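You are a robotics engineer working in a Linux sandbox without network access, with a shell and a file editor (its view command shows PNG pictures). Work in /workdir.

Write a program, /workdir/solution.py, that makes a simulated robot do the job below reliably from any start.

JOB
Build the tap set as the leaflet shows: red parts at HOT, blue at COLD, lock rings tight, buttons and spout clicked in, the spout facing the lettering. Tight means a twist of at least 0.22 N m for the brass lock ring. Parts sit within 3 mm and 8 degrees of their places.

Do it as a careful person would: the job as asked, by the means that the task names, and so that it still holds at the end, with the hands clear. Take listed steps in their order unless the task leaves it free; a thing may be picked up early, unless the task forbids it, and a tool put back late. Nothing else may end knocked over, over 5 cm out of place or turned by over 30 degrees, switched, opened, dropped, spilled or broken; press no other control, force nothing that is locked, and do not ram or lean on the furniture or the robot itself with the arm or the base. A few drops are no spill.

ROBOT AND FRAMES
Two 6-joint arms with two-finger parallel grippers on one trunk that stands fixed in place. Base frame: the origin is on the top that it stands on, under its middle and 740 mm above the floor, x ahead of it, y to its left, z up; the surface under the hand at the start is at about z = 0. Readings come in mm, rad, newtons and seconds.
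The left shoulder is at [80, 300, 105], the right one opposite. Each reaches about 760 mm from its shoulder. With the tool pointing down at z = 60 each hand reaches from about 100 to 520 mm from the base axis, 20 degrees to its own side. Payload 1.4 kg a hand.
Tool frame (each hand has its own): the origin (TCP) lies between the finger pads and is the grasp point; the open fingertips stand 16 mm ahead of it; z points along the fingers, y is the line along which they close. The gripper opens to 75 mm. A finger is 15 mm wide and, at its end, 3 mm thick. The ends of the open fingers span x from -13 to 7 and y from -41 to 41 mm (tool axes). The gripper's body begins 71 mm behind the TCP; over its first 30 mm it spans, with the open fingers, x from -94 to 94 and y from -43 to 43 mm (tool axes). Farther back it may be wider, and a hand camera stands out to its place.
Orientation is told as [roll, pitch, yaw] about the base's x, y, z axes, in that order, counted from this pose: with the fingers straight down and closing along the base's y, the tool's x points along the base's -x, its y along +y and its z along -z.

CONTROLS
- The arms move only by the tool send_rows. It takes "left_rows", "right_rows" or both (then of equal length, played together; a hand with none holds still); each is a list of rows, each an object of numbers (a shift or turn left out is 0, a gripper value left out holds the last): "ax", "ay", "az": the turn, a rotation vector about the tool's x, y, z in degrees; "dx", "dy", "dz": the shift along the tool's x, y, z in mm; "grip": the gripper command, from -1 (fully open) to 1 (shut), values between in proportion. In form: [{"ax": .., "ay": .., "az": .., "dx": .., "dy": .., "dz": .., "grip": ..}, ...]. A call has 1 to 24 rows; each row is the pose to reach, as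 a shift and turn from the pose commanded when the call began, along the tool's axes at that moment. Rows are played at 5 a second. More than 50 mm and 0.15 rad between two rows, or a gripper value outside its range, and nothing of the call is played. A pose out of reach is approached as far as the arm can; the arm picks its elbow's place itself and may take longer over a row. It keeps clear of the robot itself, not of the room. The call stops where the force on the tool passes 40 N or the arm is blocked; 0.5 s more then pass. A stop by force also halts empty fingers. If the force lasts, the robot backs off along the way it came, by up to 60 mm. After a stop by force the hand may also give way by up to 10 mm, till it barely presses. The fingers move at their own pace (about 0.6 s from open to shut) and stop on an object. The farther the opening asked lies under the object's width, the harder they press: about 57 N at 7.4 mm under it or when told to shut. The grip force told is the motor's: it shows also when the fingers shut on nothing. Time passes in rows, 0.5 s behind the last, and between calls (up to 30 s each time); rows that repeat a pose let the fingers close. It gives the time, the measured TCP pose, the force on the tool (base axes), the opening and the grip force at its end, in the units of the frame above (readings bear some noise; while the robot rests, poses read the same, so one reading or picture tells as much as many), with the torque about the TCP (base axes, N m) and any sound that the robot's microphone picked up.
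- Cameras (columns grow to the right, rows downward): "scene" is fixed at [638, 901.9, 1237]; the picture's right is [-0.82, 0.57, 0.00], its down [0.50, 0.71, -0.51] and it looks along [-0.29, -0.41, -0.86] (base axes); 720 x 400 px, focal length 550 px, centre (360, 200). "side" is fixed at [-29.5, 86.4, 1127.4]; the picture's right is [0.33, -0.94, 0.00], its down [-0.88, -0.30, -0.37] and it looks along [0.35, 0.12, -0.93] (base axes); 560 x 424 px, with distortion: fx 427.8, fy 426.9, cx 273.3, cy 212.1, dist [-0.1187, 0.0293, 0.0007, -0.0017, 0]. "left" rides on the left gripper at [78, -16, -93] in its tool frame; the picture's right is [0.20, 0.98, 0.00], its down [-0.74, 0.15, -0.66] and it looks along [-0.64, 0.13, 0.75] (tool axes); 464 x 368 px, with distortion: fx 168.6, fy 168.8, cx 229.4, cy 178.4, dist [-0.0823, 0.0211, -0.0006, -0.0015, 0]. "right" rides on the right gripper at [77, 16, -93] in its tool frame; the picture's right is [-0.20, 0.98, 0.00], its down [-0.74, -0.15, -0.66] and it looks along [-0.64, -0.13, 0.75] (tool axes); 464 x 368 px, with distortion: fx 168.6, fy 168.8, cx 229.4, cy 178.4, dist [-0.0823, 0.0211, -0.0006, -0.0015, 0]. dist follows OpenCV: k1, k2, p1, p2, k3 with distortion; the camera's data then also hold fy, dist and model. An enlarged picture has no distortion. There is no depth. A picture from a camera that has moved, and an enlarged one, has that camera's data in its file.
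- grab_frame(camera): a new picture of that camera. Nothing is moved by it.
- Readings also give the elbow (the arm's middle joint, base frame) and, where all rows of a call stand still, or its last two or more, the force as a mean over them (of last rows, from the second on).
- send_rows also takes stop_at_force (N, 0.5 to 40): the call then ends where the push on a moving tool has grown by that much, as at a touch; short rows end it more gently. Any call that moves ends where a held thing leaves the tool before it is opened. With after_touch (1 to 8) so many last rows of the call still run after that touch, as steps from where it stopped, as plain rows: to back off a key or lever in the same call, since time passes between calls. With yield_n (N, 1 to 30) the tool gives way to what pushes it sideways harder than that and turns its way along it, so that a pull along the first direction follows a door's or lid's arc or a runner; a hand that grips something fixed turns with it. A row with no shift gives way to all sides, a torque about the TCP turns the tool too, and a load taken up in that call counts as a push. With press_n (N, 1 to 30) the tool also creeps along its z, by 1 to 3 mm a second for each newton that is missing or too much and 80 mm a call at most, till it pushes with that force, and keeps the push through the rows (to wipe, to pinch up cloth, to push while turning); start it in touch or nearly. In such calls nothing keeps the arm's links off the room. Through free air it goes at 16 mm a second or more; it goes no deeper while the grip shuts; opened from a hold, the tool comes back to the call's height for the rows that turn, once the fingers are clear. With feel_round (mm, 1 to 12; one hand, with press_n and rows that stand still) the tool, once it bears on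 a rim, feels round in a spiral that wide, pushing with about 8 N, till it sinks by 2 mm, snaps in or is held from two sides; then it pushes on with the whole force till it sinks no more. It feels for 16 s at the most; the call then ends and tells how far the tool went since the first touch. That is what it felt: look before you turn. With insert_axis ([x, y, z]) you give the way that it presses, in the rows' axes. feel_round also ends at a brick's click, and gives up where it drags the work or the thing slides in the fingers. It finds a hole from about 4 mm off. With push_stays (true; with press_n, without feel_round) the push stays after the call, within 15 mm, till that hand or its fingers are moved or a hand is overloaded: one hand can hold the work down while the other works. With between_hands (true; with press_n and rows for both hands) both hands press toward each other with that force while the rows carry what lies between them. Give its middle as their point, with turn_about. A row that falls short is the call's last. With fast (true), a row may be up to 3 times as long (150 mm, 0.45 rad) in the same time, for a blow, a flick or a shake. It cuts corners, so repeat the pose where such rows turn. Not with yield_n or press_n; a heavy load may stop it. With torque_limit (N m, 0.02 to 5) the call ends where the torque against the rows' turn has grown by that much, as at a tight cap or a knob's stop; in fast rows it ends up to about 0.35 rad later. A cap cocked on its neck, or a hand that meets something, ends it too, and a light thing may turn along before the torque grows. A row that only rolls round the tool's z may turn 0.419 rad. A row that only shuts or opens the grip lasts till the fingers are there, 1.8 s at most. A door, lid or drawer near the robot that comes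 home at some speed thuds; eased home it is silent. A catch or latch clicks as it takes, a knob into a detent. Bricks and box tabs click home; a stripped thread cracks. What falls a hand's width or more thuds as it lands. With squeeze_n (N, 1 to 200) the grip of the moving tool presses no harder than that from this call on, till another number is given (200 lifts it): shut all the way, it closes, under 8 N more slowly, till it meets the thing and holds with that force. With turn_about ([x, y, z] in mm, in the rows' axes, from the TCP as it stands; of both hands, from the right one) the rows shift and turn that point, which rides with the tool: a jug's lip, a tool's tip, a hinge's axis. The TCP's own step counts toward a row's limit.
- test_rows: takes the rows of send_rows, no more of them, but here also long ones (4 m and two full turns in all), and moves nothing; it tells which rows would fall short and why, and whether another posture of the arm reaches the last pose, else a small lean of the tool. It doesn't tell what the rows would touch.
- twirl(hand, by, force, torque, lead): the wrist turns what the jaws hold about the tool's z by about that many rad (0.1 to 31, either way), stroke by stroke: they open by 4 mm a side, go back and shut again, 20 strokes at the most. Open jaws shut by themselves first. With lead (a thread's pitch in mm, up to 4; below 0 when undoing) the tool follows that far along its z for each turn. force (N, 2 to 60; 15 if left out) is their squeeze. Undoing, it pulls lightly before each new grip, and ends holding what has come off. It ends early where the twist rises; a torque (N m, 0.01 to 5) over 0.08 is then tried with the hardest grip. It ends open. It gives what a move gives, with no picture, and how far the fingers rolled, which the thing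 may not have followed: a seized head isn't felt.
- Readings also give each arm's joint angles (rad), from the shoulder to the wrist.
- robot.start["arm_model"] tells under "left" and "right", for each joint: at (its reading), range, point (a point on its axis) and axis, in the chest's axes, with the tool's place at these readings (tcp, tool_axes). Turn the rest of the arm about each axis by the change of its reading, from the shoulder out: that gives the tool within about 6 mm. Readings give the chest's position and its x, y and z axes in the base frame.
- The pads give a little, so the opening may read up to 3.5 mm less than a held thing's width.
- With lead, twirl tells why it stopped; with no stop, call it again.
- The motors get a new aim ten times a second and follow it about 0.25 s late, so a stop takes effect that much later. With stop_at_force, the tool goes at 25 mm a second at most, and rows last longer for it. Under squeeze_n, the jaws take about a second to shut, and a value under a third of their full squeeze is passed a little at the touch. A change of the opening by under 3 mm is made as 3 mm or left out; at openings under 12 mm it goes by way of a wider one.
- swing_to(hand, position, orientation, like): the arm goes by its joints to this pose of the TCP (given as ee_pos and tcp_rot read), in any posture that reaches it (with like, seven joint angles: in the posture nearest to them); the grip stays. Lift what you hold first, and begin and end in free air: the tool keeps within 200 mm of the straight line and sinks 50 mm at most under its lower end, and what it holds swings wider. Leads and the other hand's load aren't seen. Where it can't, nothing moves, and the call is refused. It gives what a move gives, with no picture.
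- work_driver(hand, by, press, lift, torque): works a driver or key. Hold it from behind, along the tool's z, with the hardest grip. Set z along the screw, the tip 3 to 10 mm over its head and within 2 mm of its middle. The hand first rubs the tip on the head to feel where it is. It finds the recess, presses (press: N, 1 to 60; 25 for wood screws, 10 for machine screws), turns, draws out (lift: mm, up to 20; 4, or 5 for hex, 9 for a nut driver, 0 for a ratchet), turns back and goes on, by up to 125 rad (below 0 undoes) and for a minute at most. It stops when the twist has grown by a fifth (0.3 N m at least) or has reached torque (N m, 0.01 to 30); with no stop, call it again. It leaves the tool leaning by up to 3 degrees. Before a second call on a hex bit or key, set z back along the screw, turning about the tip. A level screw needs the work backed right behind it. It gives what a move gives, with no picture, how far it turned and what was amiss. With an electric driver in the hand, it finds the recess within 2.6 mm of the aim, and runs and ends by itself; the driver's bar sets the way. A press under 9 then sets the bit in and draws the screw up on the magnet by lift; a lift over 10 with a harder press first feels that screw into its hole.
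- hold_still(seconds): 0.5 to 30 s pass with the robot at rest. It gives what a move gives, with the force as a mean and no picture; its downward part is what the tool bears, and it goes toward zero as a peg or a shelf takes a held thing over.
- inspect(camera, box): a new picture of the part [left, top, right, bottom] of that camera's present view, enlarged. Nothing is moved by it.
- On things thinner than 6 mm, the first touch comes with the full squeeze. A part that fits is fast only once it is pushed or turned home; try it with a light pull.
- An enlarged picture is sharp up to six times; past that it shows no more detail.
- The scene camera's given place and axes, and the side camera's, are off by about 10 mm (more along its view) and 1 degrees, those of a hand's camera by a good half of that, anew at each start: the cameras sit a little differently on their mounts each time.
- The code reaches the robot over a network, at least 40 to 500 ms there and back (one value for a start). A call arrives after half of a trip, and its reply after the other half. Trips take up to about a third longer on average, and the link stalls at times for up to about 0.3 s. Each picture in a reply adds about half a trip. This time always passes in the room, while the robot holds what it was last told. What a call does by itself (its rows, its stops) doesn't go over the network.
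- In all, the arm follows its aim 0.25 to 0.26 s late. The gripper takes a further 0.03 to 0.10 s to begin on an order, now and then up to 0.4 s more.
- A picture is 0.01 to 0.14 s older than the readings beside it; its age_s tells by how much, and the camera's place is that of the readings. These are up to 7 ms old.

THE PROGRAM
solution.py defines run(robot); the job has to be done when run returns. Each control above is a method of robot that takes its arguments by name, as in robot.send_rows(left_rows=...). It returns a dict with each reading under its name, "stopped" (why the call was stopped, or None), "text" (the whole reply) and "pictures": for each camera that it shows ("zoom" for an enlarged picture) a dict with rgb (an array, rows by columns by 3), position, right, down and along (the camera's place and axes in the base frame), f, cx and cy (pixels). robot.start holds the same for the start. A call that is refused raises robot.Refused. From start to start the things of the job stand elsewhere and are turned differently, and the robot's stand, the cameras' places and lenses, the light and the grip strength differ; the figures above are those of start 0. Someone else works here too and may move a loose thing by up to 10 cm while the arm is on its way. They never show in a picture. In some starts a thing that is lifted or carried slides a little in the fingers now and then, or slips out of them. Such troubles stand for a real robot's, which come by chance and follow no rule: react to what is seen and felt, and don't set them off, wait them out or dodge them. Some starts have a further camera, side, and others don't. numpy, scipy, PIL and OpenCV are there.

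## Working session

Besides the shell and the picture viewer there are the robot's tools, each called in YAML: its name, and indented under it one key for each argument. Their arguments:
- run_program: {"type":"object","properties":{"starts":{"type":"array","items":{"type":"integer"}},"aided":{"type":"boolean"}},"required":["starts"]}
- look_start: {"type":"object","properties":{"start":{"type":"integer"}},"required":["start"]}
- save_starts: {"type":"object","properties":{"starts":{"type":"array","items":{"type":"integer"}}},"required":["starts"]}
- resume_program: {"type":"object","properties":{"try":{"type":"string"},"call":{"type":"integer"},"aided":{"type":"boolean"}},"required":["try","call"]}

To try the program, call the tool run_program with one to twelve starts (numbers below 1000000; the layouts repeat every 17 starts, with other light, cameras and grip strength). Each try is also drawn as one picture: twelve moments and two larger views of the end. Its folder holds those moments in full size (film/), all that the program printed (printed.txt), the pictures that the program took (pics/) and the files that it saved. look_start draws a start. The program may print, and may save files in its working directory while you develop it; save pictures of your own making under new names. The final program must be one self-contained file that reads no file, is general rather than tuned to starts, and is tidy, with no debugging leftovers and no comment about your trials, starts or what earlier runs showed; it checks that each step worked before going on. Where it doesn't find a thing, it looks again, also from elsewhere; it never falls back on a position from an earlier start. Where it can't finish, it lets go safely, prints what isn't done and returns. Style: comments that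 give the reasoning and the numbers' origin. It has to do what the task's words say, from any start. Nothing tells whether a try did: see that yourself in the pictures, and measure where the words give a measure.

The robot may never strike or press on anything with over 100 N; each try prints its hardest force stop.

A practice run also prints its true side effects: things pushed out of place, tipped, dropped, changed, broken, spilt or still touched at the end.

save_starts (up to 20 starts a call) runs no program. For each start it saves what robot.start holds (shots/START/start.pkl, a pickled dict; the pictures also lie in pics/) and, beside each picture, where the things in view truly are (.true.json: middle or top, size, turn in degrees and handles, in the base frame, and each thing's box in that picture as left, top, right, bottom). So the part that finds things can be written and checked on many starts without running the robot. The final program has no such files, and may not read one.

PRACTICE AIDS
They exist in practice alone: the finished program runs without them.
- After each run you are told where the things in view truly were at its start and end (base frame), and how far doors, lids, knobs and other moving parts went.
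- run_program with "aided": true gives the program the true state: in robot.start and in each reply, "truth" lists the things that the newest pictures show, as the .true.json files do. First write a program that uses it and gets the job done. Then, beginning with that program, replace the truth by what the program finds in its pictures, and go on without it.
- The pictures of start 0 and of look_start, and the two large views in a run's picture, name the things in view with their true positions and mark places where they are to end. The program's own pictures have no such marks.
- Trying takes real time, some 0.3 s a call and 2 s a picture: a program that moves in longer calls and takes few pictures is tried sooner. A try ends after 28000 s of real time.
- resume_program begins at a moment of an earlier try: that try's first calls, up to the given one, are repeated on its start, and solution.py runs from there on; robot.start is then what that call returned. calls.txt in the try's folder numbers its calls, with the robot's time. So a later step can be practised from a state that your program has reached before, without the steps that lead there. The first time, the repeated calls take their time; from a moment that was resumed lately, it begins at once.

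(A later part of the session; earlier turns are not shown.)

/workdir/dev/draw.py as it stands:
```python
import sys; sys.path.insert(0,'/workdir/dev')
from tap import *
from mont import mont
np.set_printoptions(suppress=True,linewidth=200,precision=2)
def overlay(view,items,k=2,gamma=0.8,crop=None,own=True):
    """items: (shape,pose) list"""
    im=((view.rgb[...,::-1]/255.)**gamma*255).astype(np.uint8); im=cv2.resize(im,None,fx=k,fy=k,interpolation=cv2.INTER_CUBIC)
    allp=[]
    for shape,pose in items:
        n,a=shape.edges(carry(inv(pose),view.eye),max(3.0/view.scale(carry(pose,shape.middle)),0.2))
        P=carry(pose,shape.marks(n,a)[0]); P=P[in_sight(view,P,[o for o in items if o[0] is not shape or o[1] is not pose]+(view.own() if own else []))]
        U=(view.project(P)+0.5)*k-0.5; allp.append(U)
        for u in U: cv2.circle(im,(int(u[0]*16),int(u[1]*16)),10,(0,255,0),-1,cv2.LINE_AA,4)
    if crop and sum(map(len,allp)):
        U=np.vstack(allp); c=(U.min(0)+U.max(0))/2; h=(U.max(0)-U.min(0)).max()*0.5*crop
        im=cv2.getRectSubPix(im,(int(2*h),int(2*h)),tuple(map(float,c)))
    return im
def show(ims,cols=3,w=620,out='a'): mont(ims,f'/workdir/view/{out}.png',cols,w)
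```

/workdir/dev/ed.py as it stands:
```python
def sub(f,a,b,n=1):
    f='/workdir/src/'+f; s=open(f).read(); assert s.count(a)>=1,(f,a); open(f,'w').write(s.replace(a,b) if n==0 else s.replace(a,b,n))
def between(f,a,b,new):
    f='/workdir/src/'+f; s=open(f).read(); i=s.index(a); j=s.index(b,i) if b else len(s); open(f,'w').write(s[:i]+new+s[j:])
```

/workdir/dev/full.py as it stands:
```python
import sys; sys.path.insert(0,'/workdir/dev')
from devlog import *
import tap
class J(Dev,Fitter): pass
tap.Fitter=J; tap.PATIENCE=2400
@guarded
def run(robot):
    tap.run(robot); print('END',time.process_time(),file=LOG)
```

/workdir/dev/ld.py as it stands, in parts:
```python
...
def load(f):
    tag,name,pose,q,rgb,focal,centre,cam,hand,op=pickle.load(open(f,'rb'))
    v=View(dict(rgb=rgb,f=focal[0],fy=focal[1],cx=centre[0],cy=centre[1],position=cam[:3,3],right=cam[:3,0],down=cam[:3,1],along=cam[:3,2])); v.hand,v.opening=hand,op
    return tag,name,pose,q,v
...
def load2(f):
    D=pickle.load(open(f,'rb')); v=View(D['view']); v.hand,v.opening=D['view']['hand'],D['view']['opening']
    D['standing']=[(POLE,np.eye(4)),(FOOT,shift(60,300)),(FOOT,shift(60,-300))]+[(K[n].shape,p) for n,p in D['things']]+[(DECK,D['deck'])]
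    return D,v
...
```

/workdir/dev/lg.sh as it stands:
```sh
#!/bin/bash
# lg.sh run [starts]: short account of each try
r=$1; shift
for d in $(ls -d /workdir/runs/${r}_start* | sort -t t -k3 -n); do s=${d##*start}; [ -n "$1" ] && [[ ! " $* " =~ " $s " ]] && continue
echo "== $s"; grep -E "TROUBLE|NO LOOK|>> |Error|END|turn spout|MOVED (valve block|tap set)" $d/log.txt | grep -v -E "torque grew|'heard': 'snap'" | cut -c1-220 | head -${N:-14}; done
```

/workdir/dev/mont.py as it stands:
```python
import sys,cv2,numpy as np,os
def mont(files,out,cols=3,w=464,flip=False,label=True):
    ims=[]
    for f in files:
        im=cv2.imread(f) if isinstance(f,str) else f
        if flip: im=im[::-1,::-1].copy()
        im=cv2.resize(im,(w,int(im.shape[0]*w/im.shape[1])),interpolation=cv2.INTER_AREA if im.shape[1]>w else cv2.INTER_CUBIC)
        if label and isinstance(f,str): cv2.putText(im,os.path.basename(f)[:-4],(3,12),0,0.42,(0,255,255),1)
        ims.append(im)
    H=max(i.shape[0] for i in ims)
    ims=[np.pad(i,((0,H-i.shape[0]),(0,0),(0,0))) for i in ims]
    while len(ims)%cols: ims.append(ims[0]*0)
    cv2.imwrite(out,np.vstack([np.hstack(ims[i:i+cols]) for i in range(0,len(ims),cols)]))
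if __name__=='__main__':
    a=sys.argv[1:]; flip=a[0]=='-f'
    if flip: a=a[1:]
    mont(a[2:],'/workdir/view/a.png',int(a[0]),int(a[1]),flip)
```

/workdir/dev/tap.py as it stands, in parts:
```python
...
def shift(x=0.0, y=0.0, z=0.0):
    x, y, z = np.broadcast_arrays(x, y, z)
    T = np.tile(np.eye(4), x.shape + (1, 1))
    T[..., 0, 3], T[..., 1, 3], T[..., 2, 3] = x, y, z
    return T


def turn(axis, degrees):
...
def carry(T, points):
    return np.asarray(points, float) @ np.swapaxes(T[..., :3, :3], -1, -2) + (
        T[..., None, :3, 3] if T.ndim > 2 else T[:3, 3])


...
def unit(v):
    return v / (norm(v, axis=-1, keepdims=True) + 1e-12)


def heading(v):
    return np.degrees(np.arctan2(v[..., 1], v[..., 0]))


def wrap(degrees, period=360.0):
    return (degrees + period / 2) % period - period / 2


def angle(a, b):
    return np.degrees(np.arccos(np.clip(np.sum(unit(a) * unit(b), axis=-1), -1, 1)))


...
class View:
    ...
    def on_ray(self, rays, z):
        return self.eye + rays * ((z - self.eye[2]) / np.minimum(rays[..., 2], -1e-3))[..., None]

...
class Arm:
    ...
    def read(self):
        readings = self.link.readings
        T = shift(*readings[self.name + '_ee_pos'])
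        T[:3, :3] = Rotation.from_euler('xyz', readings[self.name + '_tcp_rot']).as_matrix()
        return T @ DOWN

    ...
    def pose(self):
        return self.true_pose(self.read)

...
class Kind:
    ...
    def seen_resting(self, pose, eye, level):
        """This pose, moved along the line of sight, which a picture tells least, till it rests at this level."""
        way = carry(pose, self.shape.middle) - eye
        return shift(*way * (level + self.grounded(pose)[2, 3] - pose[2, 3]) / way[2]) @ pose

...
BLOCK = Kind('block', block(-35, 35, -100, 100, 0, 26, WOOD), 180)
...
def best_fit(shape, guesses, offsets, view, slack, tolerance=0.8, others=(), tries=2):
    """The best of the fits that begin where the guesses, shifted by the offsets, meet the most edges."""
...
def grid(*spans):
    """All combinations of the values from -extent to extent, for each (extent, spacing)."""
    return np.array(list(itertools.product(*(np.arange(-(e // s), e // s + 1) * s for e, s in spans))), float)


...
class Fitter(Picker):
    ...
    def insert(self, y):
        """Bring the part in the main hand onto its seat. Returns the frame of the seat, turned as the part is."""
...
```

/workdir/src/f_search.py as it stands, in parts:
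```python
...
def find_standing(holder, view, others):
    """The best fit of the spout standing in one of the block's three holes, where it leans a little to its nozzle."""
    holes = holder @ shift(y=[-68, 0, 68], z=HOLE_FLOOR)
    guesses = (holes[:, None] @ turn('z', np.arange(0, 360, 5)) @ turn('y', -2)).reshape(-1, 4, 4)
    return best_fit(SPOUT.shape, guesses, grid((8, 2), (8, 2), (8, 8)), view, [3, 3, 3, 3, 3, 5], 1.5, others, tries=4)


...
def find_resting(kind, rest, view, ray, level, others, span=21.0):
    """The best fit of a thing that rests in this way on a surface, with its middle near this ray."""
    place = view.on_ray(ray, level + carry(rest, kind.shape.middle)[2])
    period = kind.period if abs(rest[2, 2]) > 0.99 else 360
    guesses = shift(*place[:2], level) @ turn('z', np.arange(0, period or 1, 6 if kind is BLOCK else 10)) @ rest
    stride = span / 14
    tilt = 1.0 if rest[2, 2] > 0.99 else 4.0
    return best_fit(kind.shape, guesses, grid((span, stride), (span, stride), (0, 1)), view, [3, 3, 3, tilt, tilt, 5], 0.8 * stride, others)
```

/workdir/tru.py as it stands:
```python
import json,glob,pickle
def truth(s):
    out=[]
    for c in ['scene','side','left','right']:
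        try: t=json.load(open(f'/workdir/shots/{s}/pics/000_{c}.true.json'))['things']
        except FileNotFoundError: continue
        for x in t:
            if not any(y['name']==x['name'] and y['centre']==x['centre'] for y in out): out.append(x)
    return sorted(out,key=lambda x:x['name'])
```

```bash
cd /workdir; dev/lg.sh 053; grep -c REFUSED runs/053*/log.txt | tr '\n' ' '; grep -h REFUSED runs/053*/log.txt | sed -E 's/.*REFUSED ([a-z_]+) [0-9]+ (left|right).*\(row [0-9]+: ([^;(]*).*short by ([0-9.]+) mm and ([0-9.]+) rad.*/\1 \3/' | sort | uniq -c | sort -rn | head; grep -h "MOVED" runs/053*/log.txt | cut -c1-130; grep -h "standing\|FOUND spout" runs/053_start{49,66,83,56,60}/log.txt | tr '\n' ';' | cut -c1-900
```

```text
== 49
 855 TROUBLE the lock ring is not where it was
1500 MOVED valve block [199.  33.  13.] -> [201.  33.  13.] yaw -92.0 -92.0 tilt 0 since 1498
1544 turn spout 29.89 29.70 0.00 [ 0.95 -0.22  1.36  0.74 -0.95  0.01] [ 0.  0. 78.]
END 235.783973816
== 52
 354 >> send_rows {'stopped': 'stopped in row 6 (right hand): the held thing left the tool; the commanded pose is now the measured one'}
 355 TROUBLE the right arm stopped: stopped in row 6 (right hand): the held thing left the tool; the commanded pose is now the measured one
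1204 >> send_rows {'stopped': 'stopped in row 5 (right hand): the held thing left the tool; the commanded pose is now the measured one'}
1205 TROUBLE the right arm stopped: stopped in row 5 (right hand): the held thing left the tool; the commanded pose is now the measured one
1410 turn spout -101.02 -102.13 -47.54 [ 1.86 -0.67 -0.95 -1.45 -4.13 -0.05] [ -6.68  -0.55 107.27]
1439 turn spout -47.51 -53.95 0.00 [ 1.59  0.7   0.72  0.34 -0.28  0.  ] [-0.39  0.   77.97]
END 226.907179282
== 53
1026 >> send_rows {'stopped': 'stopped in row 6 (right hand): the held thing left the tool; the commanded pose is now the measured one'}
1027 TROUBLE the right arm stopped: stopped in row 6 (right hand): the held thing left the tool; the commanded pose is now the measured one
1407 turn spout -59.76 -58.53 0.00 [ 1.01  0.53 -1.41  0.41 -0.97  0.  ] [-0.39  0.   77.97]
END 189.240394078
== 55
 276 TROUBLE the lock ring is not where it was
1138 turn spout -99.14 -98.57 -64.15 [ 0.04 -0.88  0.56 -2.01 -0.89 -0.02] [-15.24  -2.9  119.06]
1162 turn spout -63.94 -60.64 0.00 [ 1.05 -0.95 -2.68 -0.92 -1.21 -0.01] [ -7.92  -0.57 107.2 ]
1183 turn spout 0.12 0.47 0.00 [ 1.54  1.18  1.21  0.33 -1.27  0.  ] [-2.12  0.   94.82]
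END 158.150476641
== 56
1321 turn spout -0.21 -0.08 0.00 [ 0.56  1.12 -1.3   0.67 -0.52  0.  ] [-0.39  0.   77.97]
END 150.583697979
== 60
 513 TROUBLE the lock ring is not where it was
1499 MOVED valve block [337.  31.  13.] -> [340.  31.  13.] yaw -88.0 -89.0 tilt 0 since 1497
1568 TROUBLE the spout is not seen on its seat
1606 turn spout 8.25 8.59 0.00 [ 1.51  0.44  1.18  1.06 -0.92  0.01] [ -7.79   0.   107.29]
END 255.224766659
== 66
1405 turn spout 29.73 29.68 0.00 [ 1.69  0.57  1.18  0.62 -1.3   0.01] [ 0.  0. 78.]
END 176.454019143
== 83
 996 TROUBLE the bell cover is not where it was
1536 turn spout 29.92 30.42 0.00 [ 1.64  0.63  1.57  0.41 -1.13  0.  ] [ 0.  0. 78.]
END 201.057595782
runs/053_start49/log.txt:0 runs/053_start52/log.txt:0 runs/053_start53/log.txt:0 runs/053_start55/log.txt:0 runs/053_start56/log.txt:0 runs/053_start60/log.txt:1 runs/053_start66/log.txt:0 runs/053_start83/log.txt:1       2 route the arm would meet the robot's body
 515 MOVED brass lock ring [343. -29.   8.] -> [341. -28.   8.] yaw -12.0 -12.0 tilt 0 since 514
 855 MOVED brass lock ring [341. -28.   8.] -> [326. -42.   8.] yaw -12.0 169.0 tilt 0 since 515
1500 MOVED valve block [199.  33.  13.] -> [201.  33.  13.] yaw -92.0 -92.0 tilt 0 since 1498
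1526 MOVED silver spout [ 207. -218.  117.] -> [ 203. -221.  115.] yaw -60.0 -60.0 tilt 4 since 1525
 841 MOVED silver bell cover [ 231. -293.   19.] -> [ 234. -292.   20.] yaw -81.0 -81.0 tilt 1 since 839
1288 MOVED silver spout [497.  65.  14.] -> [495.  65.  14.] yaw 90.0 80.0 tilt 94 since 1287
1387 MOVED silver spout [ 348. -164.  117.] -> [ 347. -160.  115.] yaw 169.0 167.0 tilt 4 since 1386
1410 MOVED silver spout [ 347. -160.  115.] -> [ 351. -161.  115.] yaw 167.0 162.0 tilt 4 since 1409
1417 MOVED silver spout [ 318. -173.  120.] -> [ 315. -167.  115.] yaw -143.0 -144.0 tilt 4 since 1416
 586 MOVED brass lock ring [329. 184.   8.] -> [329. 182.   8.] yaw -18.0 -18.0 tilt 0 since 585
1298 MOVED gold spout collar [439. 106.   7.] -> [438. 108.   7.] yaw 33.0 33.0 tilt 0 since 1297
1352 MOVED silver spout [348. -60.  25.] -> [348. -60.  27.] yaw -60.0 -66.0 tilt 92 since 1351
1385 MOVED silver spout [ 320. -269.  119.] -> [ 317. -265.  115.] yaw -149.0 -148.0 tilt 4 since 1384
 306 MOVED brass lock ring [259.  85.   8.] -> [257.  85.   8.] yaw -13.0 -12.0 tilt 0 since 305
 801 MOVED gold cross handle [ 506. -594.   11.] -> [ 504. -593.   11.] yaw 55.0 55.0 tilt 0 since 799
 890 MOVED red button [ 145. -206.    6.] -> [ 145. -208.    6.] yaw -70.0 -70.0 tilt 0 since 888
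1074 MOVED silver spout [ 216. -515.   14.] -> [ 217. -518.   15.] yaw -83.0 -105.0 tilt 94 since 1073
1105 MOVED silver spout [ 352. -265.  118.] -> [ 355. -262.  115.] yaw 158.0 158.0 tilt 4 since 1104
1107 MOVED silver spout [ 355. -262.  115.] -> [ 347. -260.  115.] yaw 158.0 172.0 tilt 4 since 1105
1144 MOVED silver spout [ 322. -268.  117.] -> [ 319. -264.  115.] yaw -152.0 -151.0 tilt 4 since 1142
1168 MOVED silver spout [ 301. -301.  119.] -> [ 298. -300.  115.] yaw -90.0 -90.0 tilt 4 since 1167
 832 MOVED silver bell cover [ 461. -582.   19.] -> [ 460. -584.   19.] yaw -175.0 -175.0 tilt 0 since 830
1022 MOVED gold cross handle [ 427. -686.   11.] -> [ 425. -686.   11.] yaw 18.0 19.0 tilt 0 since 1020
1300 MOVED silver spout [ 302. -300.  117.] -> [ 298. -300.  115.] yaw -90.0 -90.0 tilt 4 since 1299
 408 MOVED red valve [ 261. -187.   38.] -> [ 261. -189.   38.] yaw 1.0 0.0 tilt 0 since 406
 876 MOVED brass lock ring [410. 250.   8.] -> [408. 250.   8.] yaw 154.0 154.0 tilt 0 since 874
 924 MOVED brass lock ring [187. -58.   8.] -> [184. -57.   8.] yaw -175.0 -175.0 tilt 0 since 923
1300 MOVED gold cross handle [ 315. -525.   11.] -> [ 316. -527.   11.] yaw -31.0 -31.0 tilt 0 since 1299
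1499 MOVED silver spout [403.  -6.  72.] -> [401.  -6.  72.] yaw 2.0 -4.0 tilt 2 since 1497
1499 MOVED valve block [337.  31.  13.] -> [340.  31.  13.] yaw -88.0 -89.0 tilt 0 since 1497
1561 MOVED silver spout [ 303. -205.  118.] -> [ 299. -207.  115.] yaw -80.0 -81.0 tilt 4 since 1560
1386 MOVED silver spout [ 207. -218.  117.] -> [ 203. -221.  115.] yaw -60.0 -60.0 tilt 4 since 1384
 744 MOVED brass lock ring [-19. 207.   8.] -> [-18. 210.   8.] yaw 46.0 47.0 tilt 0 since 742
 797 MOVED brass lock ring [385. -19.   8.] -> [383. -19.   8.] yaw -50.0 -49.0 tilt 1 since 795
1095 MOVED silver bell cover [ 244. -559.   19.] -> [ 245. -560.   21.] yaw 166.0 166.0 tilt 1 since 1093
1356 MOVED blue button [ 159. -238.    6.] -> [ 145. -200.    6.] yaw 140.0 143.0 tilt 0 since 1350
1517 MOVED silver spout [ 206. -219.  118.] -> [ 203. -221.  115.] yaw -60.0 -60.0 tilt 4 since 1515
 227 standing 0.42; 227 FOUND spout [258.61  -8.45  70.22]; 166 standing 0.41; 166 FOUND spout [266.34 -10.13  66.46]; 192 standing 0.53; 192 FOUND spout [261.79  -5.68  68.17]; 176 standing 0.48; 192 standing 0.00; 202 standing 0.00; 212 standing 0.39; 212 FOUND spout [360.42 -80.18  70.08]; 170 standing 0.48; 192 standing 0.00; 208 standing 0.48; 225 standing 0.39; 242 standing 0.00; 254 standing 0.00; 266 standing 0.45; 291 standing 0.34; 314 standing 0.00; 323 standing 0.00; 337 standing 0.42; 359 standing 0.38; 374 standing 0.42; 526 standing 0.42; 526 FOUND spout [400.86  -9.13  68.8 ];
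```

```bash
cd /workdir && grep -A1 "standing 0.[2-9]" runs/053_start60/log.txt | grep "try spout" | cut -c1-90;  grep -A1 "standing 0.[2-9]" runs/053_start56/log.txt | grep "try spout" | cut -c1-90; awk '$1>=1555 && $1<=1610' runs/053_start60/log.txt | grep -E "on spout|seat|grip|TROUBLE|low|held" | cut -c1-150; grep -B6 "not seen on its seat" runs/052_start79/log.txt | cut -c1-150; cd runs/053_start60; python3 ../../dev/mont.py 4 330 $(grep -A1 "standing 0.[2-9]" log.txt | grep "try spout" | sed -E 's/.*#([0-9]+) .*/\1/' | head -6 | xargs printf "%03d_try.jpg ") $(grep -B3 "not seen on its seat" log.txt | grep "on spout" | sed -E 's/.*#([0-9]+) .*/\1/' | xargs printf "%03d_on.jpg ") $(grep -B3 "not seen on its seat" ../052_start79/log.txt | grep "on spout" | sed -E 's/.*#([0-9]+) .*/\1/' | xargs printf "../052_start79/%03d_on.jpg ")
```

```text
 170 #23 try spout 0.36 0.29 0.42 [399.  37.   7.]
 208 #50 try spout 0.39 0.00 0.98 [400.  18.  27.]
 266 #70 try spout 0.37 0.12 0.99 [412.  42.  15.]
 291 #88 try spout 0.26 0.54 0.65 [336.  24.   8.]
 337 #108 try spout 0.27 0.00 0.88 [402.  37.  11.]
 359 #121 try spout 0.22 0.18 0.49 [406.  37.  -3.]
 374 #131 try spout 0.38 0.12 0.86 [421.  47.  -0.]
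 526 #158 try spout 0.65 0.91 0.85 [401.  30.   4.]
 212 #38 try spout 0.62 0.96 0.89 [369. -37.  -0.]
1558 low [ 1.44  2.12 -6.42  0.21 -0.12  0.04] [0.95 1.76]
1563 grip right spout [ 299.05 -208.17  112.6 ] lean 11.10 opening 37
1568 #224 seat seat 0.69 [ 0.15  0.52 -0.21  0.    0.19  0.08]
1568 #225 on spout 0.60 [-0.62 -3.96 -4.17  0.46  0.42 -3.6 ]
1568 TROUBLE the spout is not seen on its seat
1582 #226 seat seat 0.73 [ 0.82 -0.58  2.37  0.03 -0.07 -0.17]
1582 #227 on spout 0.67 [-0.06 -0.35  1.43  0.83 -0.2  -1.79]
1582 grip right spout [ 298.88 -207.03  112.6 ] lean 16.10 opening 37
1590 #228 seat seat 0.68 [0.2  0.6  0.5  0.01 0.18 0.16]
1590 #229 on spout 0.59 [ 1.5   0.46  1.18  1.1  -0.92  0.51]
1098 low [-0.56  0.23 -6.95 -0.21  0.08  0.14] [-0. -0.]
1100 MOVED silver spout [ 302. -294.  117.] -> [ 299. -293.  115.] yaw -101.0 -100.0 tilt 4 since 1099
1102 grip right spout [ 299.24 -292.05  112.6 ] lean 11.10 opening 37
1104 spare 94.11
1108 #137 seat seat 0.68 [-0.15  0.08 -0.14  0.    0.2   0.18]
1108 #138 on spout 0.53 [-0.25  3.77 -6.56  2.04  0.58  0.58]
1108 TROUBLE the spout is not seen on its seat
```

View /workdir/view/a.png

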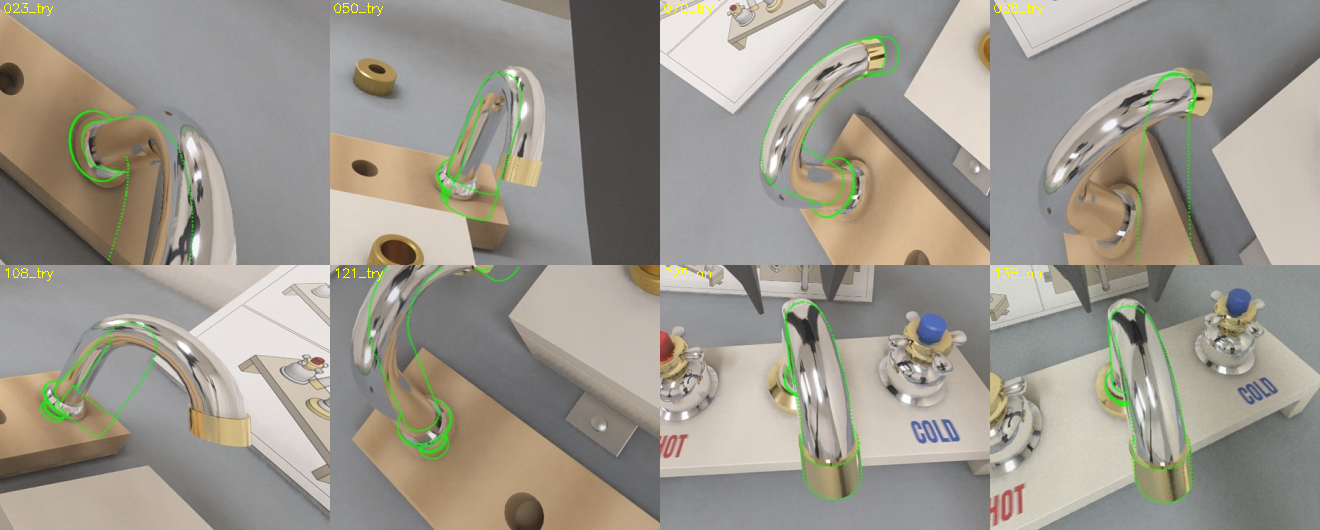

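```bash
cd /workdir && grep -h "FOUND block\|try block" runs/053_start{60,56,49,66,83}/log.txt; python3 - <<'E'
import sys; sys.path.insert(0,'/workdir/dev')
from ld import *
from tru import truth
for run in sorted(glob.glob('runs/05[23]*')+glob.glob('runs/04[58]*')):
    try: F=pickle.load(open(run+'/found.pkl','rb'))
    except: continue
    T={t['name']:t for t in truth(int(run.split('start')[1])%17)}['valve block']
    for k,p in F[1]:
        if k=='block': print(run[5:],(carry(p,BLOCK.shape.middle)-T['centre']).round(),wrap(heading(p[:3,0])-T['yaw'],180).round(),angle(p[:3,2],UP).round(1),end=' | ')
E
```

```text
 170 #22 try block 0.68 0.97 1.00 [341.  32.   4.]
 170 FOUND block [340.46  27.28  20.58]
 176 #19 try block 0.58 0.96 0.97 [302. -27.  -1.]
 176 FOUND block [300.97 -31.15  23.75]
 184 #34 try block 0.55 0.80 0.97 [195.  35.  -1.]
 227 #109 try block 0.59 0.92 1.00 [195.  32.   4.]
 227 FOUND block [195.65  31.46  17.6 ]
 166 #35 try block 0.76 0.98 1.00 [197.  34.   0.]
 166 FOUND block [196.58  33.87  14.69]
 192 #29 try block 0.62 0.85 1.00 [198.  35.  -1.]
 192 FOUND block [198.25  33.94  14.64]
045_start15 [-1.  1.  1.] -0.0 0.8 | 045_start17 [-3. -2.  1.] -0.0 1.1 | 045_start20 [ 3. -3.  2.] -1.0 1.4 | 045_start21 [2. 5. 3.] -1.0 2.1 | 045_start22 [-1.  0.  1.] -0.0 0.7 | 045_start26 [1. 0. 4.] -2.0 2.4 | 045_start28 [-1. -1.  3.] -0.0 3.7 | 045_start6 [2. 2. 1.] -1.0 0.7 | 048_start15 [0. 1. 3.] 0.0 1.7 | 048_start17 [-2. -2.  1.] -0.0 1.0 | 048_start23 [0. 2. 1.] -1.0 0.9 | 048_start32 [-0.  1.  1.] -0.0 0.7 | 048_start34 [-1. -4.  1.] -0.0 1.5 | 048_start37 [-1. -4.  3.] -1.0 1.8 | 048_start45 [-0.  3.  2.] -0.0 1.4 | 048_start62 [-1.  1.  2.] -0.0 1.5 | 052_start49 [-3.  1.  2.] -0.0 1.0 | 052_start51 [-0. -1.  1.] -0.0 1.1 | 052_start54 [ 2.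 -2.  1.] -1.0 1.2 | 052_start66 [0. 2. 2.] 0.0 1.3 | 052_start68 [-2. -1.  0.] 0.0 0.7 | 052_start79 [-1. -1.  3.] -0.0 3.5 | 053_start49 [-3. -2.  5.] 1.0 2.5 | 053_start52 [ 0. -0.  3.] -1.0 1.7 | 053_start53 [-2.  2.  2.] -0.0 1.2 | 053_start55 [1. 3. 2.] -1.0 1.5 | 053_start56 [-3. -4. 11.] -1.0 6.7 | 053_start60 [ 3. -4.  8.] -1.0 12.7 | 053_start66 [-2.  1.  2.] -0.0 1.0 | 053_start83 [-1.  1.  2.] -0.0 1.1 | 
```

```bash
cd /workdir && cat > /tmp/w/blk.py <<'E'
import sys,re; sys.path.insert(0,'/workdir/dev')
from ld import *
from tru import truth
out=[]
for run in sorted(glob.glob('runs/05[23]*')+glob.glob('runs/04[58]*')):
    T={t['name']:t for t in truth(int(run.split('start')[1])%17)}['valve block']
    try: log=open(run+'/log.txt').read().split('STEP')[0]
    except: continue
    for num in re.findall(r'#(\d+) try block',log):
        D,v=load2(f'{run}/{int(num):03d}.pkl'); place=carry(D['pose'],BLOCK.shape.middle); ray=unit(place-v.eye)
        place=v.on_ray(ray,13); guesses=shift(*place[:2])@turn('z',np.arange(0,180,6))@BLOCK.rests[0]; s='%s %.2f'%(run[5:],D['q'])
        for tilt in (0.05,):
            fit=best_fit(BLOCK.shape,guesses,grid((42,3),(42,3),(0,1)),v,[3,3,3,tilt,tilt,5],2.4,D['standing'])
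            p=BLOCK.seen_resting(fit.pose,v.eye,0)
            s+=' -> %.2f %s %.0f t%.1f z%.0f'%(fit.quality,(carry(p,BLOCK.shape.middle)-T['centre']).round()[:2],wrap(heading(p[:3,0])-T['yaw'],180),angle(p[:3,2],UP),fit.pose[2,3])
        out.append(s)
print('\n'.join(out))
E
python3 /tmp/w/blk.py
```

```text
045_start15 0.77 -> 0.77 [-1.  1.] -0 t0.0 z-1
045_start17 0.79 -> 0.77 [-2. -2.] 0 t0.2 z-1
045_start20 0.79 -> 0.77 [ 3. -2.] -1 t0.2 z2
045_start21 0.76 -> 0.71 [3. 6.] -1 t0.4 z4
045_start22 0.78 -> 0.78 [-1.  0.] -0 t0.1 z-1
045_start26 0.71 -> 0.66 [3. 3.] -1 t0.3 z1
045_start28 0.76 -> 0.64 [ 1. -1.] -0 t0.0 z-1
045_start6 0.69 -> 0.69 [3. 3.] -1 t0.1 z1
048_start15 0.64 -> 0.63 [-1.  3.] -1 t0.1 z-1
048_start17 0.80 -> 0.78 [-2. -1.] 0 t0.2 z-1
048_start23 0.67 -> 0.69 [1. 3.] -1 t0.1 z-1
048_start32 0.77 -> 0.77 [-0.  1.] -0 t0.1 z-1
048_start34 0.76 -> 0.72 [-0. -3.] -0 t0.3 z0
048_start37 0.74 -> 0.69 [ 1. -3.] -1 t0.2 z1
048_start45 0.75 -> 0.72 [1. 4.] -0 t0.2 z1
048_start62 0.70 -> 0.66 [1. 1.] -0 t0.1 z-0
052_start49 0.77 -> 0.76 [-3.  1.] -0 t0.1 z-0
052_start51 0.79 -> 0.78 [-0. -0.] 0 t0.2 z0
052_start54 0.74 -> 0.72 [ 3. -2.] -1 t0.2 z-0
052_start66 0.63 -> 0.60 [-1.  3.] -0 t0.1 z-1
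052_start68 0.80 -> 0.79 [-2. -1.] 0 t0.1 z-0
052_start79 0.76 -> 0.64 [ 1. -1.] -0 t0.0 z-1
053_start49 0.55 -> 0.57 [-4.  1.] -0 t0.1 z0
053_start49 0.59 -> 0.58 [-3.  2.] -1 t0.2 z-1
053_start52 0.73 -> 0.71 [2. 1.] -0 t0.3 z-1
053_start53 0.64 -> 0.63 [-3.  2.] -0 t0.1 z2
053_start55 0.79 -> 0.76 [1. 3.] -0 t0.3 z2
053_start56 0.58 -> 0.78 [-1. -2.] -0 t0.1 z-1
053_start60 0.68 -> 0.71 [-0.  0.] -1 t0.2 z-1
053_start66 0.76 -> 0.76 [-2.  1.] -0 t0.1 z-1
053_start83 0.62 -> 0.61 [-1.  1.] -0 t0.1 z-0
```

```bash
cd /workdir && python3 - <<'E'
import sys; sys.path.insert(0,'dev')
from ed import *
sub('f_search.py',"    tilt = 1.0 if rest[2, 2] > 0.99 else 4.0\n","    tilt = 0.08 if kind is BLOCK else 1.0 if rest[2, 2] > 0.99 else 4.0      # the block's long edges would outvote a weaker hold\n")
sub('f_search.py','grid((8, 2), (8, 2), (8, 8))','grid((10, 2), (10, 2), (8, 8))')
E
python3 dev/build.py; cp dev/full.py solution.py
```

```text
(no output)
```

run_program:
  starts: [57,58,59,61,63,64,65,67,77,85]
  aided: true

```text
start 57: the program ran to its end; ended at 1531 s after 779 calls; force stops 0; side effects: none; picture: runs/054_start57/film.png
truly, at the start (base frame, mm): red valve middle [109.0, -68.0, 38.0], turned -40.0 degrees; silver bell cover middle [412.0, -630.0, 19.0], turned 42.0 degrees; gold cross handle middle [342.0, -512.0, 11.0], turned -37.0 degrees; blue valve middle [178.0, -29.0, 38.0], turned 107.0 degrees; silver bell cover middle [490.0, -541.0, 19.0], turned 80.0 degrees; gold cross handle middle [128.0, -589.0, 11.0], turned -85.0 degrees; gold spout collar middle [507.0, 77.0, 7.0], turned -29.0 degrees; brass lock ring middle [157.0, 136.0, 8.0], turned -8.0 degrees; red button middle [206.0, -140.0, 6.0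], turned 107.0 degrees; brass lock ring middle [263.0, 219.0, 8.0], turned -64.0 degrees; blue button middle [214.0, -263.0, 6.0], turned -107.0 degrees; silver spout middle [422.0, 5.0, 14.0], turned -15.0 degrees; tap set leaflet middle [637.0, -239.0, 133.0], turned -100.0 degrees; valve block middle [344.0, 55.0, 13.0], turned -90.0 degrees
truly, at the end (base frame, mm): red valve middle [339.0, -100.0, 86.0], turned -90.0 degrees; silver bell cover middle [338.0, -300.0, 75.0], turned 85.0 degrees; gold cross handle middle [339.0, -101.0, 105.0], turned 0.0 degrees; blue valve middle [339.0, -300.0, 86.0], turned -1.0 degrees; silver bell cover middle [339.0, -100.0, 75.0], turned 142.0 degrees; gold cross handle middle [339.0, -300.0, 105.0], turned 0.0 degrees; gold spout collar middle [339.0, -200.0, 63.0], turned -57.0 degrees; red button middle [339.0, -100.0, 122.0], turned 75.0 degrees; brass lock ring middle [339.0, -300.0, 69.0], turned 142.0 degrees; blue button middle [339.0, -300.0, 122.0], turned -180.0 degrees; silver spout middle [302.0, -200.0, 116.0], turned -90.0 degrees; valve block middle [344.0, 55.0, 13.0], turned -90.0 degrees
cross handle: the right arm stopped: stopped in row 7 (right hand): the held thing left the tool; the commanded pose is now the measured one
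The tap set is built.

start 58: the program ran to its end; ended at 1271 s after 821 calls; force stops 0; side effects: none; picture: runs/054_start58/film.png
truly, at the start (base frame, mm): red valve middle [66.0, 52.0, 38.0], turned -21.0 degrees; silver bell cover middle [126.0, -414.0, 19.0], turned 122.0 degrees; gold cross handle middle [334.0, -548.0, 11.0], turned 21.0 degrees; blue valve middle [406.0, -97.0, 38.0], turned -8.0 degrees; silver bell cover middle [307.0, -425.0, 19.0], turned 89.0 degrees; gold cross handle middle [173.0, -558.0, 11.0], turned -122.0 degrees; gold spout collar middle [458.0, 190.0, 7.0], turned -56.0 degrees; brass lock ring middle [136.0, 197.0, 8.0], turned 158.0 degrees; red button middle [234.0, -130.0, 6.0], turned 33.0 degrees; brass lock ring middle [264.0, 146.0, 8.0], turned 131.0 degrees; blue button middle [172.0, -178.0, 6.0], turned 95.0 degrees; silver spout middle [435.0, 53.0, 31.0], turned 35.0 degrees; tap set leaflet middle [578.0, -172.0, 133.0], turned -88.0 degrees; valve block middle [344.0, 55.0, 13.0], turned -91.0 degrees
truly, at the end (base frame, mm): red valve middle [339.0, -101.0, 86.0], turned 0.0 degrees; silver bell cover middle [339.0, -300.0, 75.0], turned 36.0 degrees; gold cross handle middle [339.0, -100.0, 105.0], turned 90.0 degrees; blue valve middle [339.0, -300.0, 86.0], turned 0.0 degrees; silver bell cover middle [339.0, -100.0, 75.0], turned 152.0 degrees; gold cross handle middle [339.0, -300.0, 105.0], turned -90.0 degrees; gold spout collar middle [340.0, -201.0, 63.0], turned 146.0 degrees; brass lock ring middle [339.0, -300.0, 69.0], turned 44.0 degrees; red button middle [339.0, -101.0, 122.0], turned -24.0 degrees; brass lock ring middle [339.0, -100.0, 69.0], turned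 70.0 degrees; blue button middle [339.0, -300.0, 122.0], turned 84.0 degrees; silver spout middle [302.0, -200.0, 116.0], turned -89.0 degrees; valve block middle [344.0, 54.0, 13.0], turned -91.0 degrees
bell cover: the bell cover is not where it was
The tap set is built.

start 59: the program ran to its end; ended at 1499 s after 835 calls; force stops 0; side effects: none; picture: runs/054_start59/film.png
truly, at the start (base frame, mm): red valve middle [480.0, 92.0, 38.0], turned 8.0 degrees; silver bell cover middle [220.0, -351.0, 19.0], turned 75.0 degrees; gold cross handle middle [225.0, -554.0, 11.0], turned 165.0 degrees; blue valve middle [425.0, -91.0, 38.0], turned 101.0 degrees; silver bell cover middle [440.0, -278.0, 19.0], turned -43.0 degrees; gold cross handle middle [405.0, -434.0, 11.0], turned -162.0 degrees; gold spout collar middle [225.0, 198.0, 7.0], turned 60.0 degrees; brass lock ring middle [380.0, 267.0, 8.0], turned -126.0 degrees; red button middle [145.0, -141.0, 6.0], turned 15.0 degrees; brass lock ring middle [477.0, 243.0, 8.0], turned -65.0 degrees; blue button middle [220.0, -126.0, 6.0], turned -65.0 degrees; silver spout middle [602.0, 89.0, 14.0], turned -125.0 degrees; tap set leaflet middle [630.0, -243.0, 133.0], turned -101.0 degrees; valve block middle [344.0, 55.0, 13.0], turned -90.0 degrees
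truly, at the end (base frame, mm): red valve middle [339.0, -99.0, 86.0], turned 1.0 degrees; silver bell cover middle [338.0, -300.0, 75.0], turned 99.0 degrees; gold cross handle middle [339.0, -300.0, 105.0], turned -180.0 degrees; blue valve middle [339.0, -300.0, 86.0], turned 90.0 degrees; silver bell cover middle [339.0, -100.0, 75.0], turned -55.0 degrees; gold cross handle middle [339.0, -99.0, 105.0], turned -90.0 degrees; gold spout collar middle [339.0, -200.0, 63.0], turned -14.0 degrees; brass lock ring middle [339.0, -100.0, 69.0], turned 58.0 degrees; red button middle [339.0, -99.0, 122.0], turned 81.0 degrees; brass lock ring middle [339.0, -300.0, 69.0], turned 150.0 degrees; blue button middle [339.0, -300.0, 122.0], turned -133.0 degrees; silver spout middle [302.0, -200.0, 116.0], turned -89.0 degrees; valve block middle [344.0, 55.0, 13.0], turned -90.0 degrees
lock ring: the lock ring is not where it was
collar: the left arm stopped: stopped in row 5 (left hand): the held thing left the tool; the commanded pose is now the measured one
The tap set is built.

start 61: the program ran to its end; ended at 1327 s after 840 calls; force stops 0; side effects: none; picture: runs/054_start61/film.png
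truly, at the start (base frame, mm): red valve middle [317.0, 261.0, 38.0], turned 4.0 degrees; silver bell cover middle [178.0, -365.0, 19.0], turned 45.0 degrees; gold cross handle middle [402.0, -511.0, 11.0], turned -131.0 degrees; blue valve middle [402.0, -146.0, 38.0], turned 103.0 degrees; silver bell cover middle [165.0, -270.0, 19.0], turned 19.0 degrees; gold cross handle middle [349.0, -640.0, 11.0], turned 152.0 degrees; gold spout collar middle [156.0, 111.0, 7.0], turned -90.0 degrees; brass lock ring middle [443.0, 171.0, 8.0], turned -127.0 degrees; red button middle [243.0, -139.0, 6.0], turned -135.0 degrees; brass lock ring middle [420.0, 251.0, 8.0], turned 79.0 degrees; blue button middle [183.0, -190.0, 6.0], turned 73.0 degrees; silver spout middle [390.0, 81.0, 28.0], turned -127.0 degrees; tap set leaflet middle [585.0, -215.0, 133.0], turned -95.0 degrees; valve block middle [345.0, 50.0, 13.0], turned -90.0 degrees
truly, at the end (base frame, mm): red valve middle [339.0, -100.0, 86.0], turned -180.0 degrees; silver bell cover middle [339.0, -300.0, 75.0], turned 24.0 degrees; gold cross handle middle [339.0, -100.0, 105.0], turned 0.0 degrees; blue valve middle [339.0, -300.0, 86.0], turned 90.0 degrees; silver bell cover middle [339.0, -100.0, 75.0], turned 8.0 degrees; gold cross handle middle [339.0, -300.0, 105.0], turned -90.0 degrees; gold spout collar middle [340.0, -200.0, 63.0], turned -90.0 degrees; brass lock ring middle [339.0, -100.0, 69.0], turned -144.0 degrees; red button middle [339.0, -100.0, 122.0], turned 172.0 degrees; brass lock ring middle [339.0, -300.0, 69.0], turned -175.0 degrees; blue button middle [339.0, -300.0, 122.0], turned 72.0 degrees; silver spout middle [302.0, -201.0, 116.0], turned -89.0 degrees; valve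 block middle [345.0, 50.0, 13.0], turned -90.0 degrees
The tap set is built.

start 63: the program ran to its end; ended at 1234 s after 789 calls; force stops 0; side effects: none; picture: runs/054_start63/film.png
truly, at the start (base frame, mm): red valve middle [312.0, 143.0, 38.0], turned -12.0 degrees; silver bell cover middle [295.0, -435.0, 19.0], turned -76.0 degrees; gold cross handle middle [411.0, -645.0, 11.0], turned 105.0 degrees; blue valve middle [184.0, -67.0, 38.0], turned 91.0 degrees; silver bell cover middle [450.0, -219.0, 19.0], turned -100.0 degrees; gold cross handle middle [315.0, -560.0, 11.0], turned 59.0 degrees; gold spout collar middle [163.0, 66.0, 7.0], turned -89.0 degrees; brass lock ring middle [180.0, 238.0, 8.0], turned 177.0 degrees; red button middle [185.0, -18.0, 6.0], turned 175.0 degrees; brass lock ring middle [413.0, 236.0, 8.0], turned -59.0 degrees; blue button middle [235.0, -171.0, 6.0], turned -6.0 degrees; silver spout middle [454.0, 78.0, 14.0], turned 164.0 degrees; tap set leaflet middle [631.0, -249.0, 133.0], turned -81.0 degrees; valve block middle [342.0, 69.0, 13.0], turned -92.0 degrees
truly, at the end (base frame, mm): red valve middle [339.0, -100.0, 86.0], turned -90.0 degrees; silver bell cover middle [339.0, -300.0, 75.0], turned -115.0 degrees; gold cross handle middle [338.0, -300.0, 105.0], turned -180.0 degrees; blue valve middle [339.0, -300.0, 86.0], turned 0.0 degrees; silver bell cover middle [339.0, -100.0, 75.0], turned -78.0 degrees; gold cross handle middle [339.0, -101.0, 105.0], turned 90.0 degrees; gold spout collar middle [340.0, -200.0, 63.0], turned -149.0 degrees; brass lock ring middle [339.0, -300.0, 69.0], turned -116.0 degrees; red button middle [339.0, -100.0, 122.0], turned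 146.0 degrees; brass lock ring middle [339.0, -100.0, 69.0], turned 120.0 degrees; blue button middle [339.0, -300.0, 122.0], turned -90.0 degrees; silver spout middle [302.0, -199.0, 116.0], turned -91.0 degrees; valve block middle [342.0, 69.0, 13.0], turned -92.0 degrees
The tap set is built.

start 64: the program ran to its end; ended at 1723 s after 880 calls; force stops 0; side effects: none; picture: runs/054_start64/film.png
truly, at the start (base frame, mm): red valve middle [252.0, -196.0, 38.0], turned -142.0 degrees; silver bell cover middle [429.0, -255.0, 19.0], turned -170.0 degrees; gold cross handle middle [243.0, -426.0, 11.0], turned -42.0 degrees; blue valve middle [378.0, 250.0, 38.0], turned -126.0 degrees; silver bell cover middle [421.0, -375.0, 19.0], turned 64.0 degrees; gold cross handle middle [349.0, -466.0, 11.0], turned 0.0 degrees; gold spout collar middle [495.0, 198.0, 7.0], turned -22.0 degrees; brass lock ring middle [128.0, 216.0, 8.0], turned 3.0 degrees; red button middle [245.0, -71.0, 6.0], turned -99.0 degrees; brass lock ring middle [316.0, 182.0, 8.0], turned 125.0 degrees; blue button middle [175.0, -232.0, 6.0], turned 136.0 degrees; silver spout middle [473.0, 93.0, 14.0], turned 95.0 degrees; tap set leaflet middle [624.0, -237.0, 133.0], turned -83.0 degrees; valve block middle [343.0, 61.0, 13.0], turned -89.0 degrees
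truly, at the end (base frame, mm): red valve middle [339.0, -100.0, 86.0], turned -89.0 degrees; silver bell cover middle [339.0, -101.0, 75.0], turned 148.0 degrees; gold cross handle middle [339.0, -100.0, 105.0], turned 0.0 degrees; blue valve middle [339.0, -300.0, 86.0], turned -180.0 degrees; silver bell cover middle [339.0, -301.0, 75.0], turned 39.0 degrees; gold cross handle middle [339.0, -300.0, 105.0], turned 0.0 degrees; gold spout collar middle [339.0, -200.0, 63.0], turned -47.0 degrees; brass lock ring middle [339.0, -300.0, 69.0], turned -57.0 degrees; red button middle [339.0, -100.0, 122.0], turned -81.0 degrees; brass lock ring middle [339.0, -100.0, 69.0], turned 61.0 degrees; blue button middle [339.0, -300.0, 122.0], turned 144.0 degrees; silver spout middle [302.0, -200.0, 116.0], turned -91.0 degrees; valve block middle [343.0, 61.0, 13.0], turned -89.0 degrees
The tap set is built.

start 65: the program ran to its end; ended at 1933 s after 1113 calls; force stops 0; side effects: none; picture: runs/054_start65/film.png
truly, at the start (base frame, mm): red valve middle [395.0, 135.0, 38.0], turned 14.0 degrees; silver bell cover middle [147.0, -241.0, 19.0], turned -5.0 degrees; gold cross handle middle [372.0, -517.0, 11.0], turned -38.0 degrees; blue valve middle [227.0, 195.0, 38.0], turned 139.0 degrees; silver bell cover middle [476.0, -424.0, 19.0], turned 40.0 degrees; gold cross handle middle [176.0, -457.0, 11.0], turned 90.0 degrees; gold spout collar middle [464.0, 167.0, 7.0], turned -94.0 degrees; brass lock ring middle [208.0, 269.0, 8.0], turned -139.0 degrees; red button middle [153.0, -20.0, 6.0], turned -17.0 degrees; brass lock ring middle [371.0, 217.0, 8.0], turned 81.0 degrees; silver spout middle [425.0, 47.0, 18.0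], turned -49.0 degrees; valve block middle [313.0, 75.0, 13.0], turned -83.0 degrees; tap set leaflet middle [594.0, -107.0, 133.0], turned -95.0 degrees
truly, at the end (base frame, mm): red valve middle [339.0, -100.0, 86.0], turned 1.0 degrees; gold cross handle middle [339.0, -301.0, 105.0], turned 0.0 degrees; blue valve middle [339.0, -300.0, 86.0], turned 180.0 degrees; silver bell cover middle [339.0, -300.0, 75.0], turned 58.0 degrees; gold cross handle middle [339.0, -100.0, 105.0], turned 180.0 degrees; gold spout collar middle [339.0, -200.0, 63.0], turned -160.0 degrees; brass lock ring middle [339.0, -300.0, 69.0], turned 138.0 degrees; red button middle [339.0, -100.0, 122.0], turned -39.0 degrees; brass lock ring middle [339.0, -100.0, 69.0], turned 3.0 degrees; silver spout middle [302.0, -201.0, 116.0], turned -89.0 degrees; valve block middle [313.0, 75.0, 13.0], turned -83.0 degrees
spout: the spout does not go onto its seat
The tap set is built.

start 67: the program ran to its end; ended at 1597 s after 922 calls; force stops 0; side effects: none; picture: runs/054_start67/film.png
truly, at the start (base frame, mm): red valve middle [632.0, 137.0, 38.0], turned 134.0 degrees; silver bell cover middle [156.0, -335.0, 19.0], turned 68.0 degrees; gold cross handle middle [200.0, -475.0, 11.0], turned -52.0 degrees; blue valve middle [141.0, 116.0, 38.0], turned 99.0 degrees; silver bell cover middle [292.0, -465.0, 19.0], turned 84.0 degrees; gold cross handle middle [81.0, -505.0, 11.0], turned 101.0 degrees; gold spout collar middle [423.0, 270.0, 7.0], turned 98.0 degrees; brass lock ring middle [218.0, 176.0, 8.0], turned 116.0 degrees; red button middle [227.0, -204.0, 6.0], turned 14.0 degrees; brass lock ring middle [329.0, 199.0, 8.0],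 turned 5.0 degrees; blue button middle [235.0, -332.0, 6.0], turned 19.0 degrees; silver spout middle [421.0, 99.0, 14.0], turned 124.0 degrees; tap set leaflet middle [568.0, -285.0, 133.0], turned -83.0 degrees; valve block middle [344.0, 55.0, 13.0], turned -90.0 degrees
truly, at the end (base frame, mm): red valve middle [339.0, -100.0, 86.0], turned 90.0 degrees; silver bell cover middle [339.0, -300.0, 75.0], turned 161.0 degrees; gold cross handle middle [339.0, -99.0, 105.0], turned 0.0 degrees; blue valve middle [338.0, -300.0, 86.0], turned 1.0 degrees; silver bell cover middle [339.0, -100.0, 75.0], turned -139.0 degrees; gold cross handle middle [338.0, -300.0, 105.0], turned 180.0 degrees; gold spout collar middle [339.0, -200.0, 63.0], turned 49.0 degrees; brass lock ring middle [339.0, -300.0, 69.0], turned 6.0 degrees; red button middle [339.0, -100.0, 122.0], turned 39.0 degrees; brass lock ring middle [339.0, -100.0, 69.0], turned -169.0 degrees; blue button middle [338.0, -300.0, 122.0], turned 92.0 degrees; silver spout middle [302.0, -201.0, 116.0], turned -89.0 degrees; valve block middle [344.0, 55.0, 13.0], turned -90.0 degrees
bell cover: the right arm stopped: stopped in row 7 (right hand): the held thing left the tool; the commanded pose is now the measured one
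bell cover: the fingers met something on their way
The tap set is built.

start 77: the program ran to its end; ended at 1259 s after 839 calls; force stops 0; side effects: none; picture: runs/054_start77/film.png
truly, at the start (base frame, mm): red valve middle [261.0, -187.0, 38.0], turned 1.0 degrees; silver bell cover middle [449.0, -361.0, 19.0], turned -124.0 degrees; gold cross handle middle [550.0, -463.0, 11.0], turned 132.0 degrees; blue valve middle [102.0, -189.0, 38.0], turned 64.0 degrees; silver bell cover middle [257.0, -371.0, 19.0], turned 154.0 degrees; gold cross handle middle [315.0, -525.0, 11.0], turned -31.0 degrees; gold spout collar middle [155.0, 18.0, 7.0], turned 132.0 degrees; brass lock ring middle [168.0, 145.0, 8.0], turned 111.0 degrees; red button middle [174.0, -146.0, 6.0], turned -51.0 degrees; brass lock ring middle [356.0, 196.0, 8.0], turned 148.0 degrees; blue button middle [176.0, -287.0, 6.0], turned 173.0 degrees; silver spout middle [403.0, -6.0, 72.0], turned 2.0 degrees; tap set leaflet middle [639.0, -134.0, 133.0], turned -101.0 degrees; valve block middle [337.0, 31.0, 13.0], turned -88.0 degrees
truly, at the end (base frame, mm): red valve middle [339.0, -100.0, 86.0], turned 0.0 degrees; silver bell cover middle [340.0, -100.0, 75.0], turned -88.0 degrees; gold cross handle middle [339.0, -100.0, 105.0], turned 180.0 degrees; blue valve middle [339.0, -300.0, 86.0], turned -1.0 degrees; silver bell cover middle [339.0, -301.0, 75.0], turned 121.0 degrees; gold cross handle middle [339.0, -301.0, 105.0], turned 90.0 degrees; gold spout collar middle [339.0, -200.0, 63.0], turned 75.0 degrees; brass lock ring middle [339.0, -300.0, 69.0], turned 109.0 degrees; red button middle [339.0, -100.0, 122.0], turned -61.0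 degrees; brass lock ring middle [339.0, -100.0, 69.0], turned 133.0 degrees; blue button middle [339.0, -300.0, 122.0], turned -47.0 degrees; silver spout middle [302.0, -201.0, 116.0], turned -89.0 degrees; valve block middle [336.0, 31.0, 13.0], turned -89.0 degrees
The tap set is built.

start 85: the program ran to its end; ended at 1253 s after 808 calls; force stops 0; side effects: none; picture: runs/054_start85/film.png
truly, at the start (base frame, mm): red valve middle [408.0, 296.0, 38.0], turned -75.0 degrees; silver bell cover middle [196.0, 299.0, 19.0], turned 8.0 degrees; gold cross handle middle [221.0, -167.0, 11.0], turned -112.0 degrees; blue valve middle [121.0, 463.0, 38.0], turned 43.0 degrees; silver bell cover middle [314.0, -90.0, 19.0], turned 147.0 degrees; gold cross handle middle [223.0, -69.0, 11.0], turned -10.0 degrees; gold spout collar middle [613.0, 480.0, 7.0], turned 3.0 degrees; brass lock ring middle [361.0, 613.0, 8.0], turned 37.0 degrees; red button middle [118.0, 378.0, 6.0], turned 78.0 degrees; brass lock ring middle [233.0, 543.0, 8.0], turned -80.0 degrees; blue button middle [121.0, 122.0, 6.0], turned -175.0 degrees; silver spout middle [406.0, 413.0, 14.0], turned 96.0 degrees; valve block middle [294.0, 455.0, 13.0], turned -90.0 degrees; tap set leaflet middle [560.0, 102.0, 133.0], turned -88.0 degrees
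truly, at the end (base frame, mm): red valve middle [289.0, 300.0, 86.0], turned -91.0 degrees; silver bell cover middle [290.0, 300.0, 75.0], turned -12.0 degrees; gold cross handle middle [288.0, 99.0, 105.0], turned 1.0 degrees; blue valve middle [289.0, 100.0, 86.0], turned -1.0 degrees; silver bell cover middle [288.0, 99.0, 75.0], turned 159.0 degrees; gold cross handle middle [289.0, 300.0, 105.0], turned 90.0 degrees; gold spout collar middle [288.0, 200.0, 63.0], turned -36.0 degrees; brass lock ring middle [289.0, 100.0, 69.0], turned -72.0 degrees; red button middle [289.0, 300.0, 122.0], turned -22.0 degrees; brass lock ring middle [289.0, 300.0, 69.0], turned -156.0 degrees; blue button middle [289.0, 100.0, 122.0], turned -57.0 degrees; silver spout middle [252.0, 201.0, 116.0], turned -91.0 degrees; valve block middle [294.0, 455.0, 13.0], turned -90.0 degrees
The tap set is built.
```

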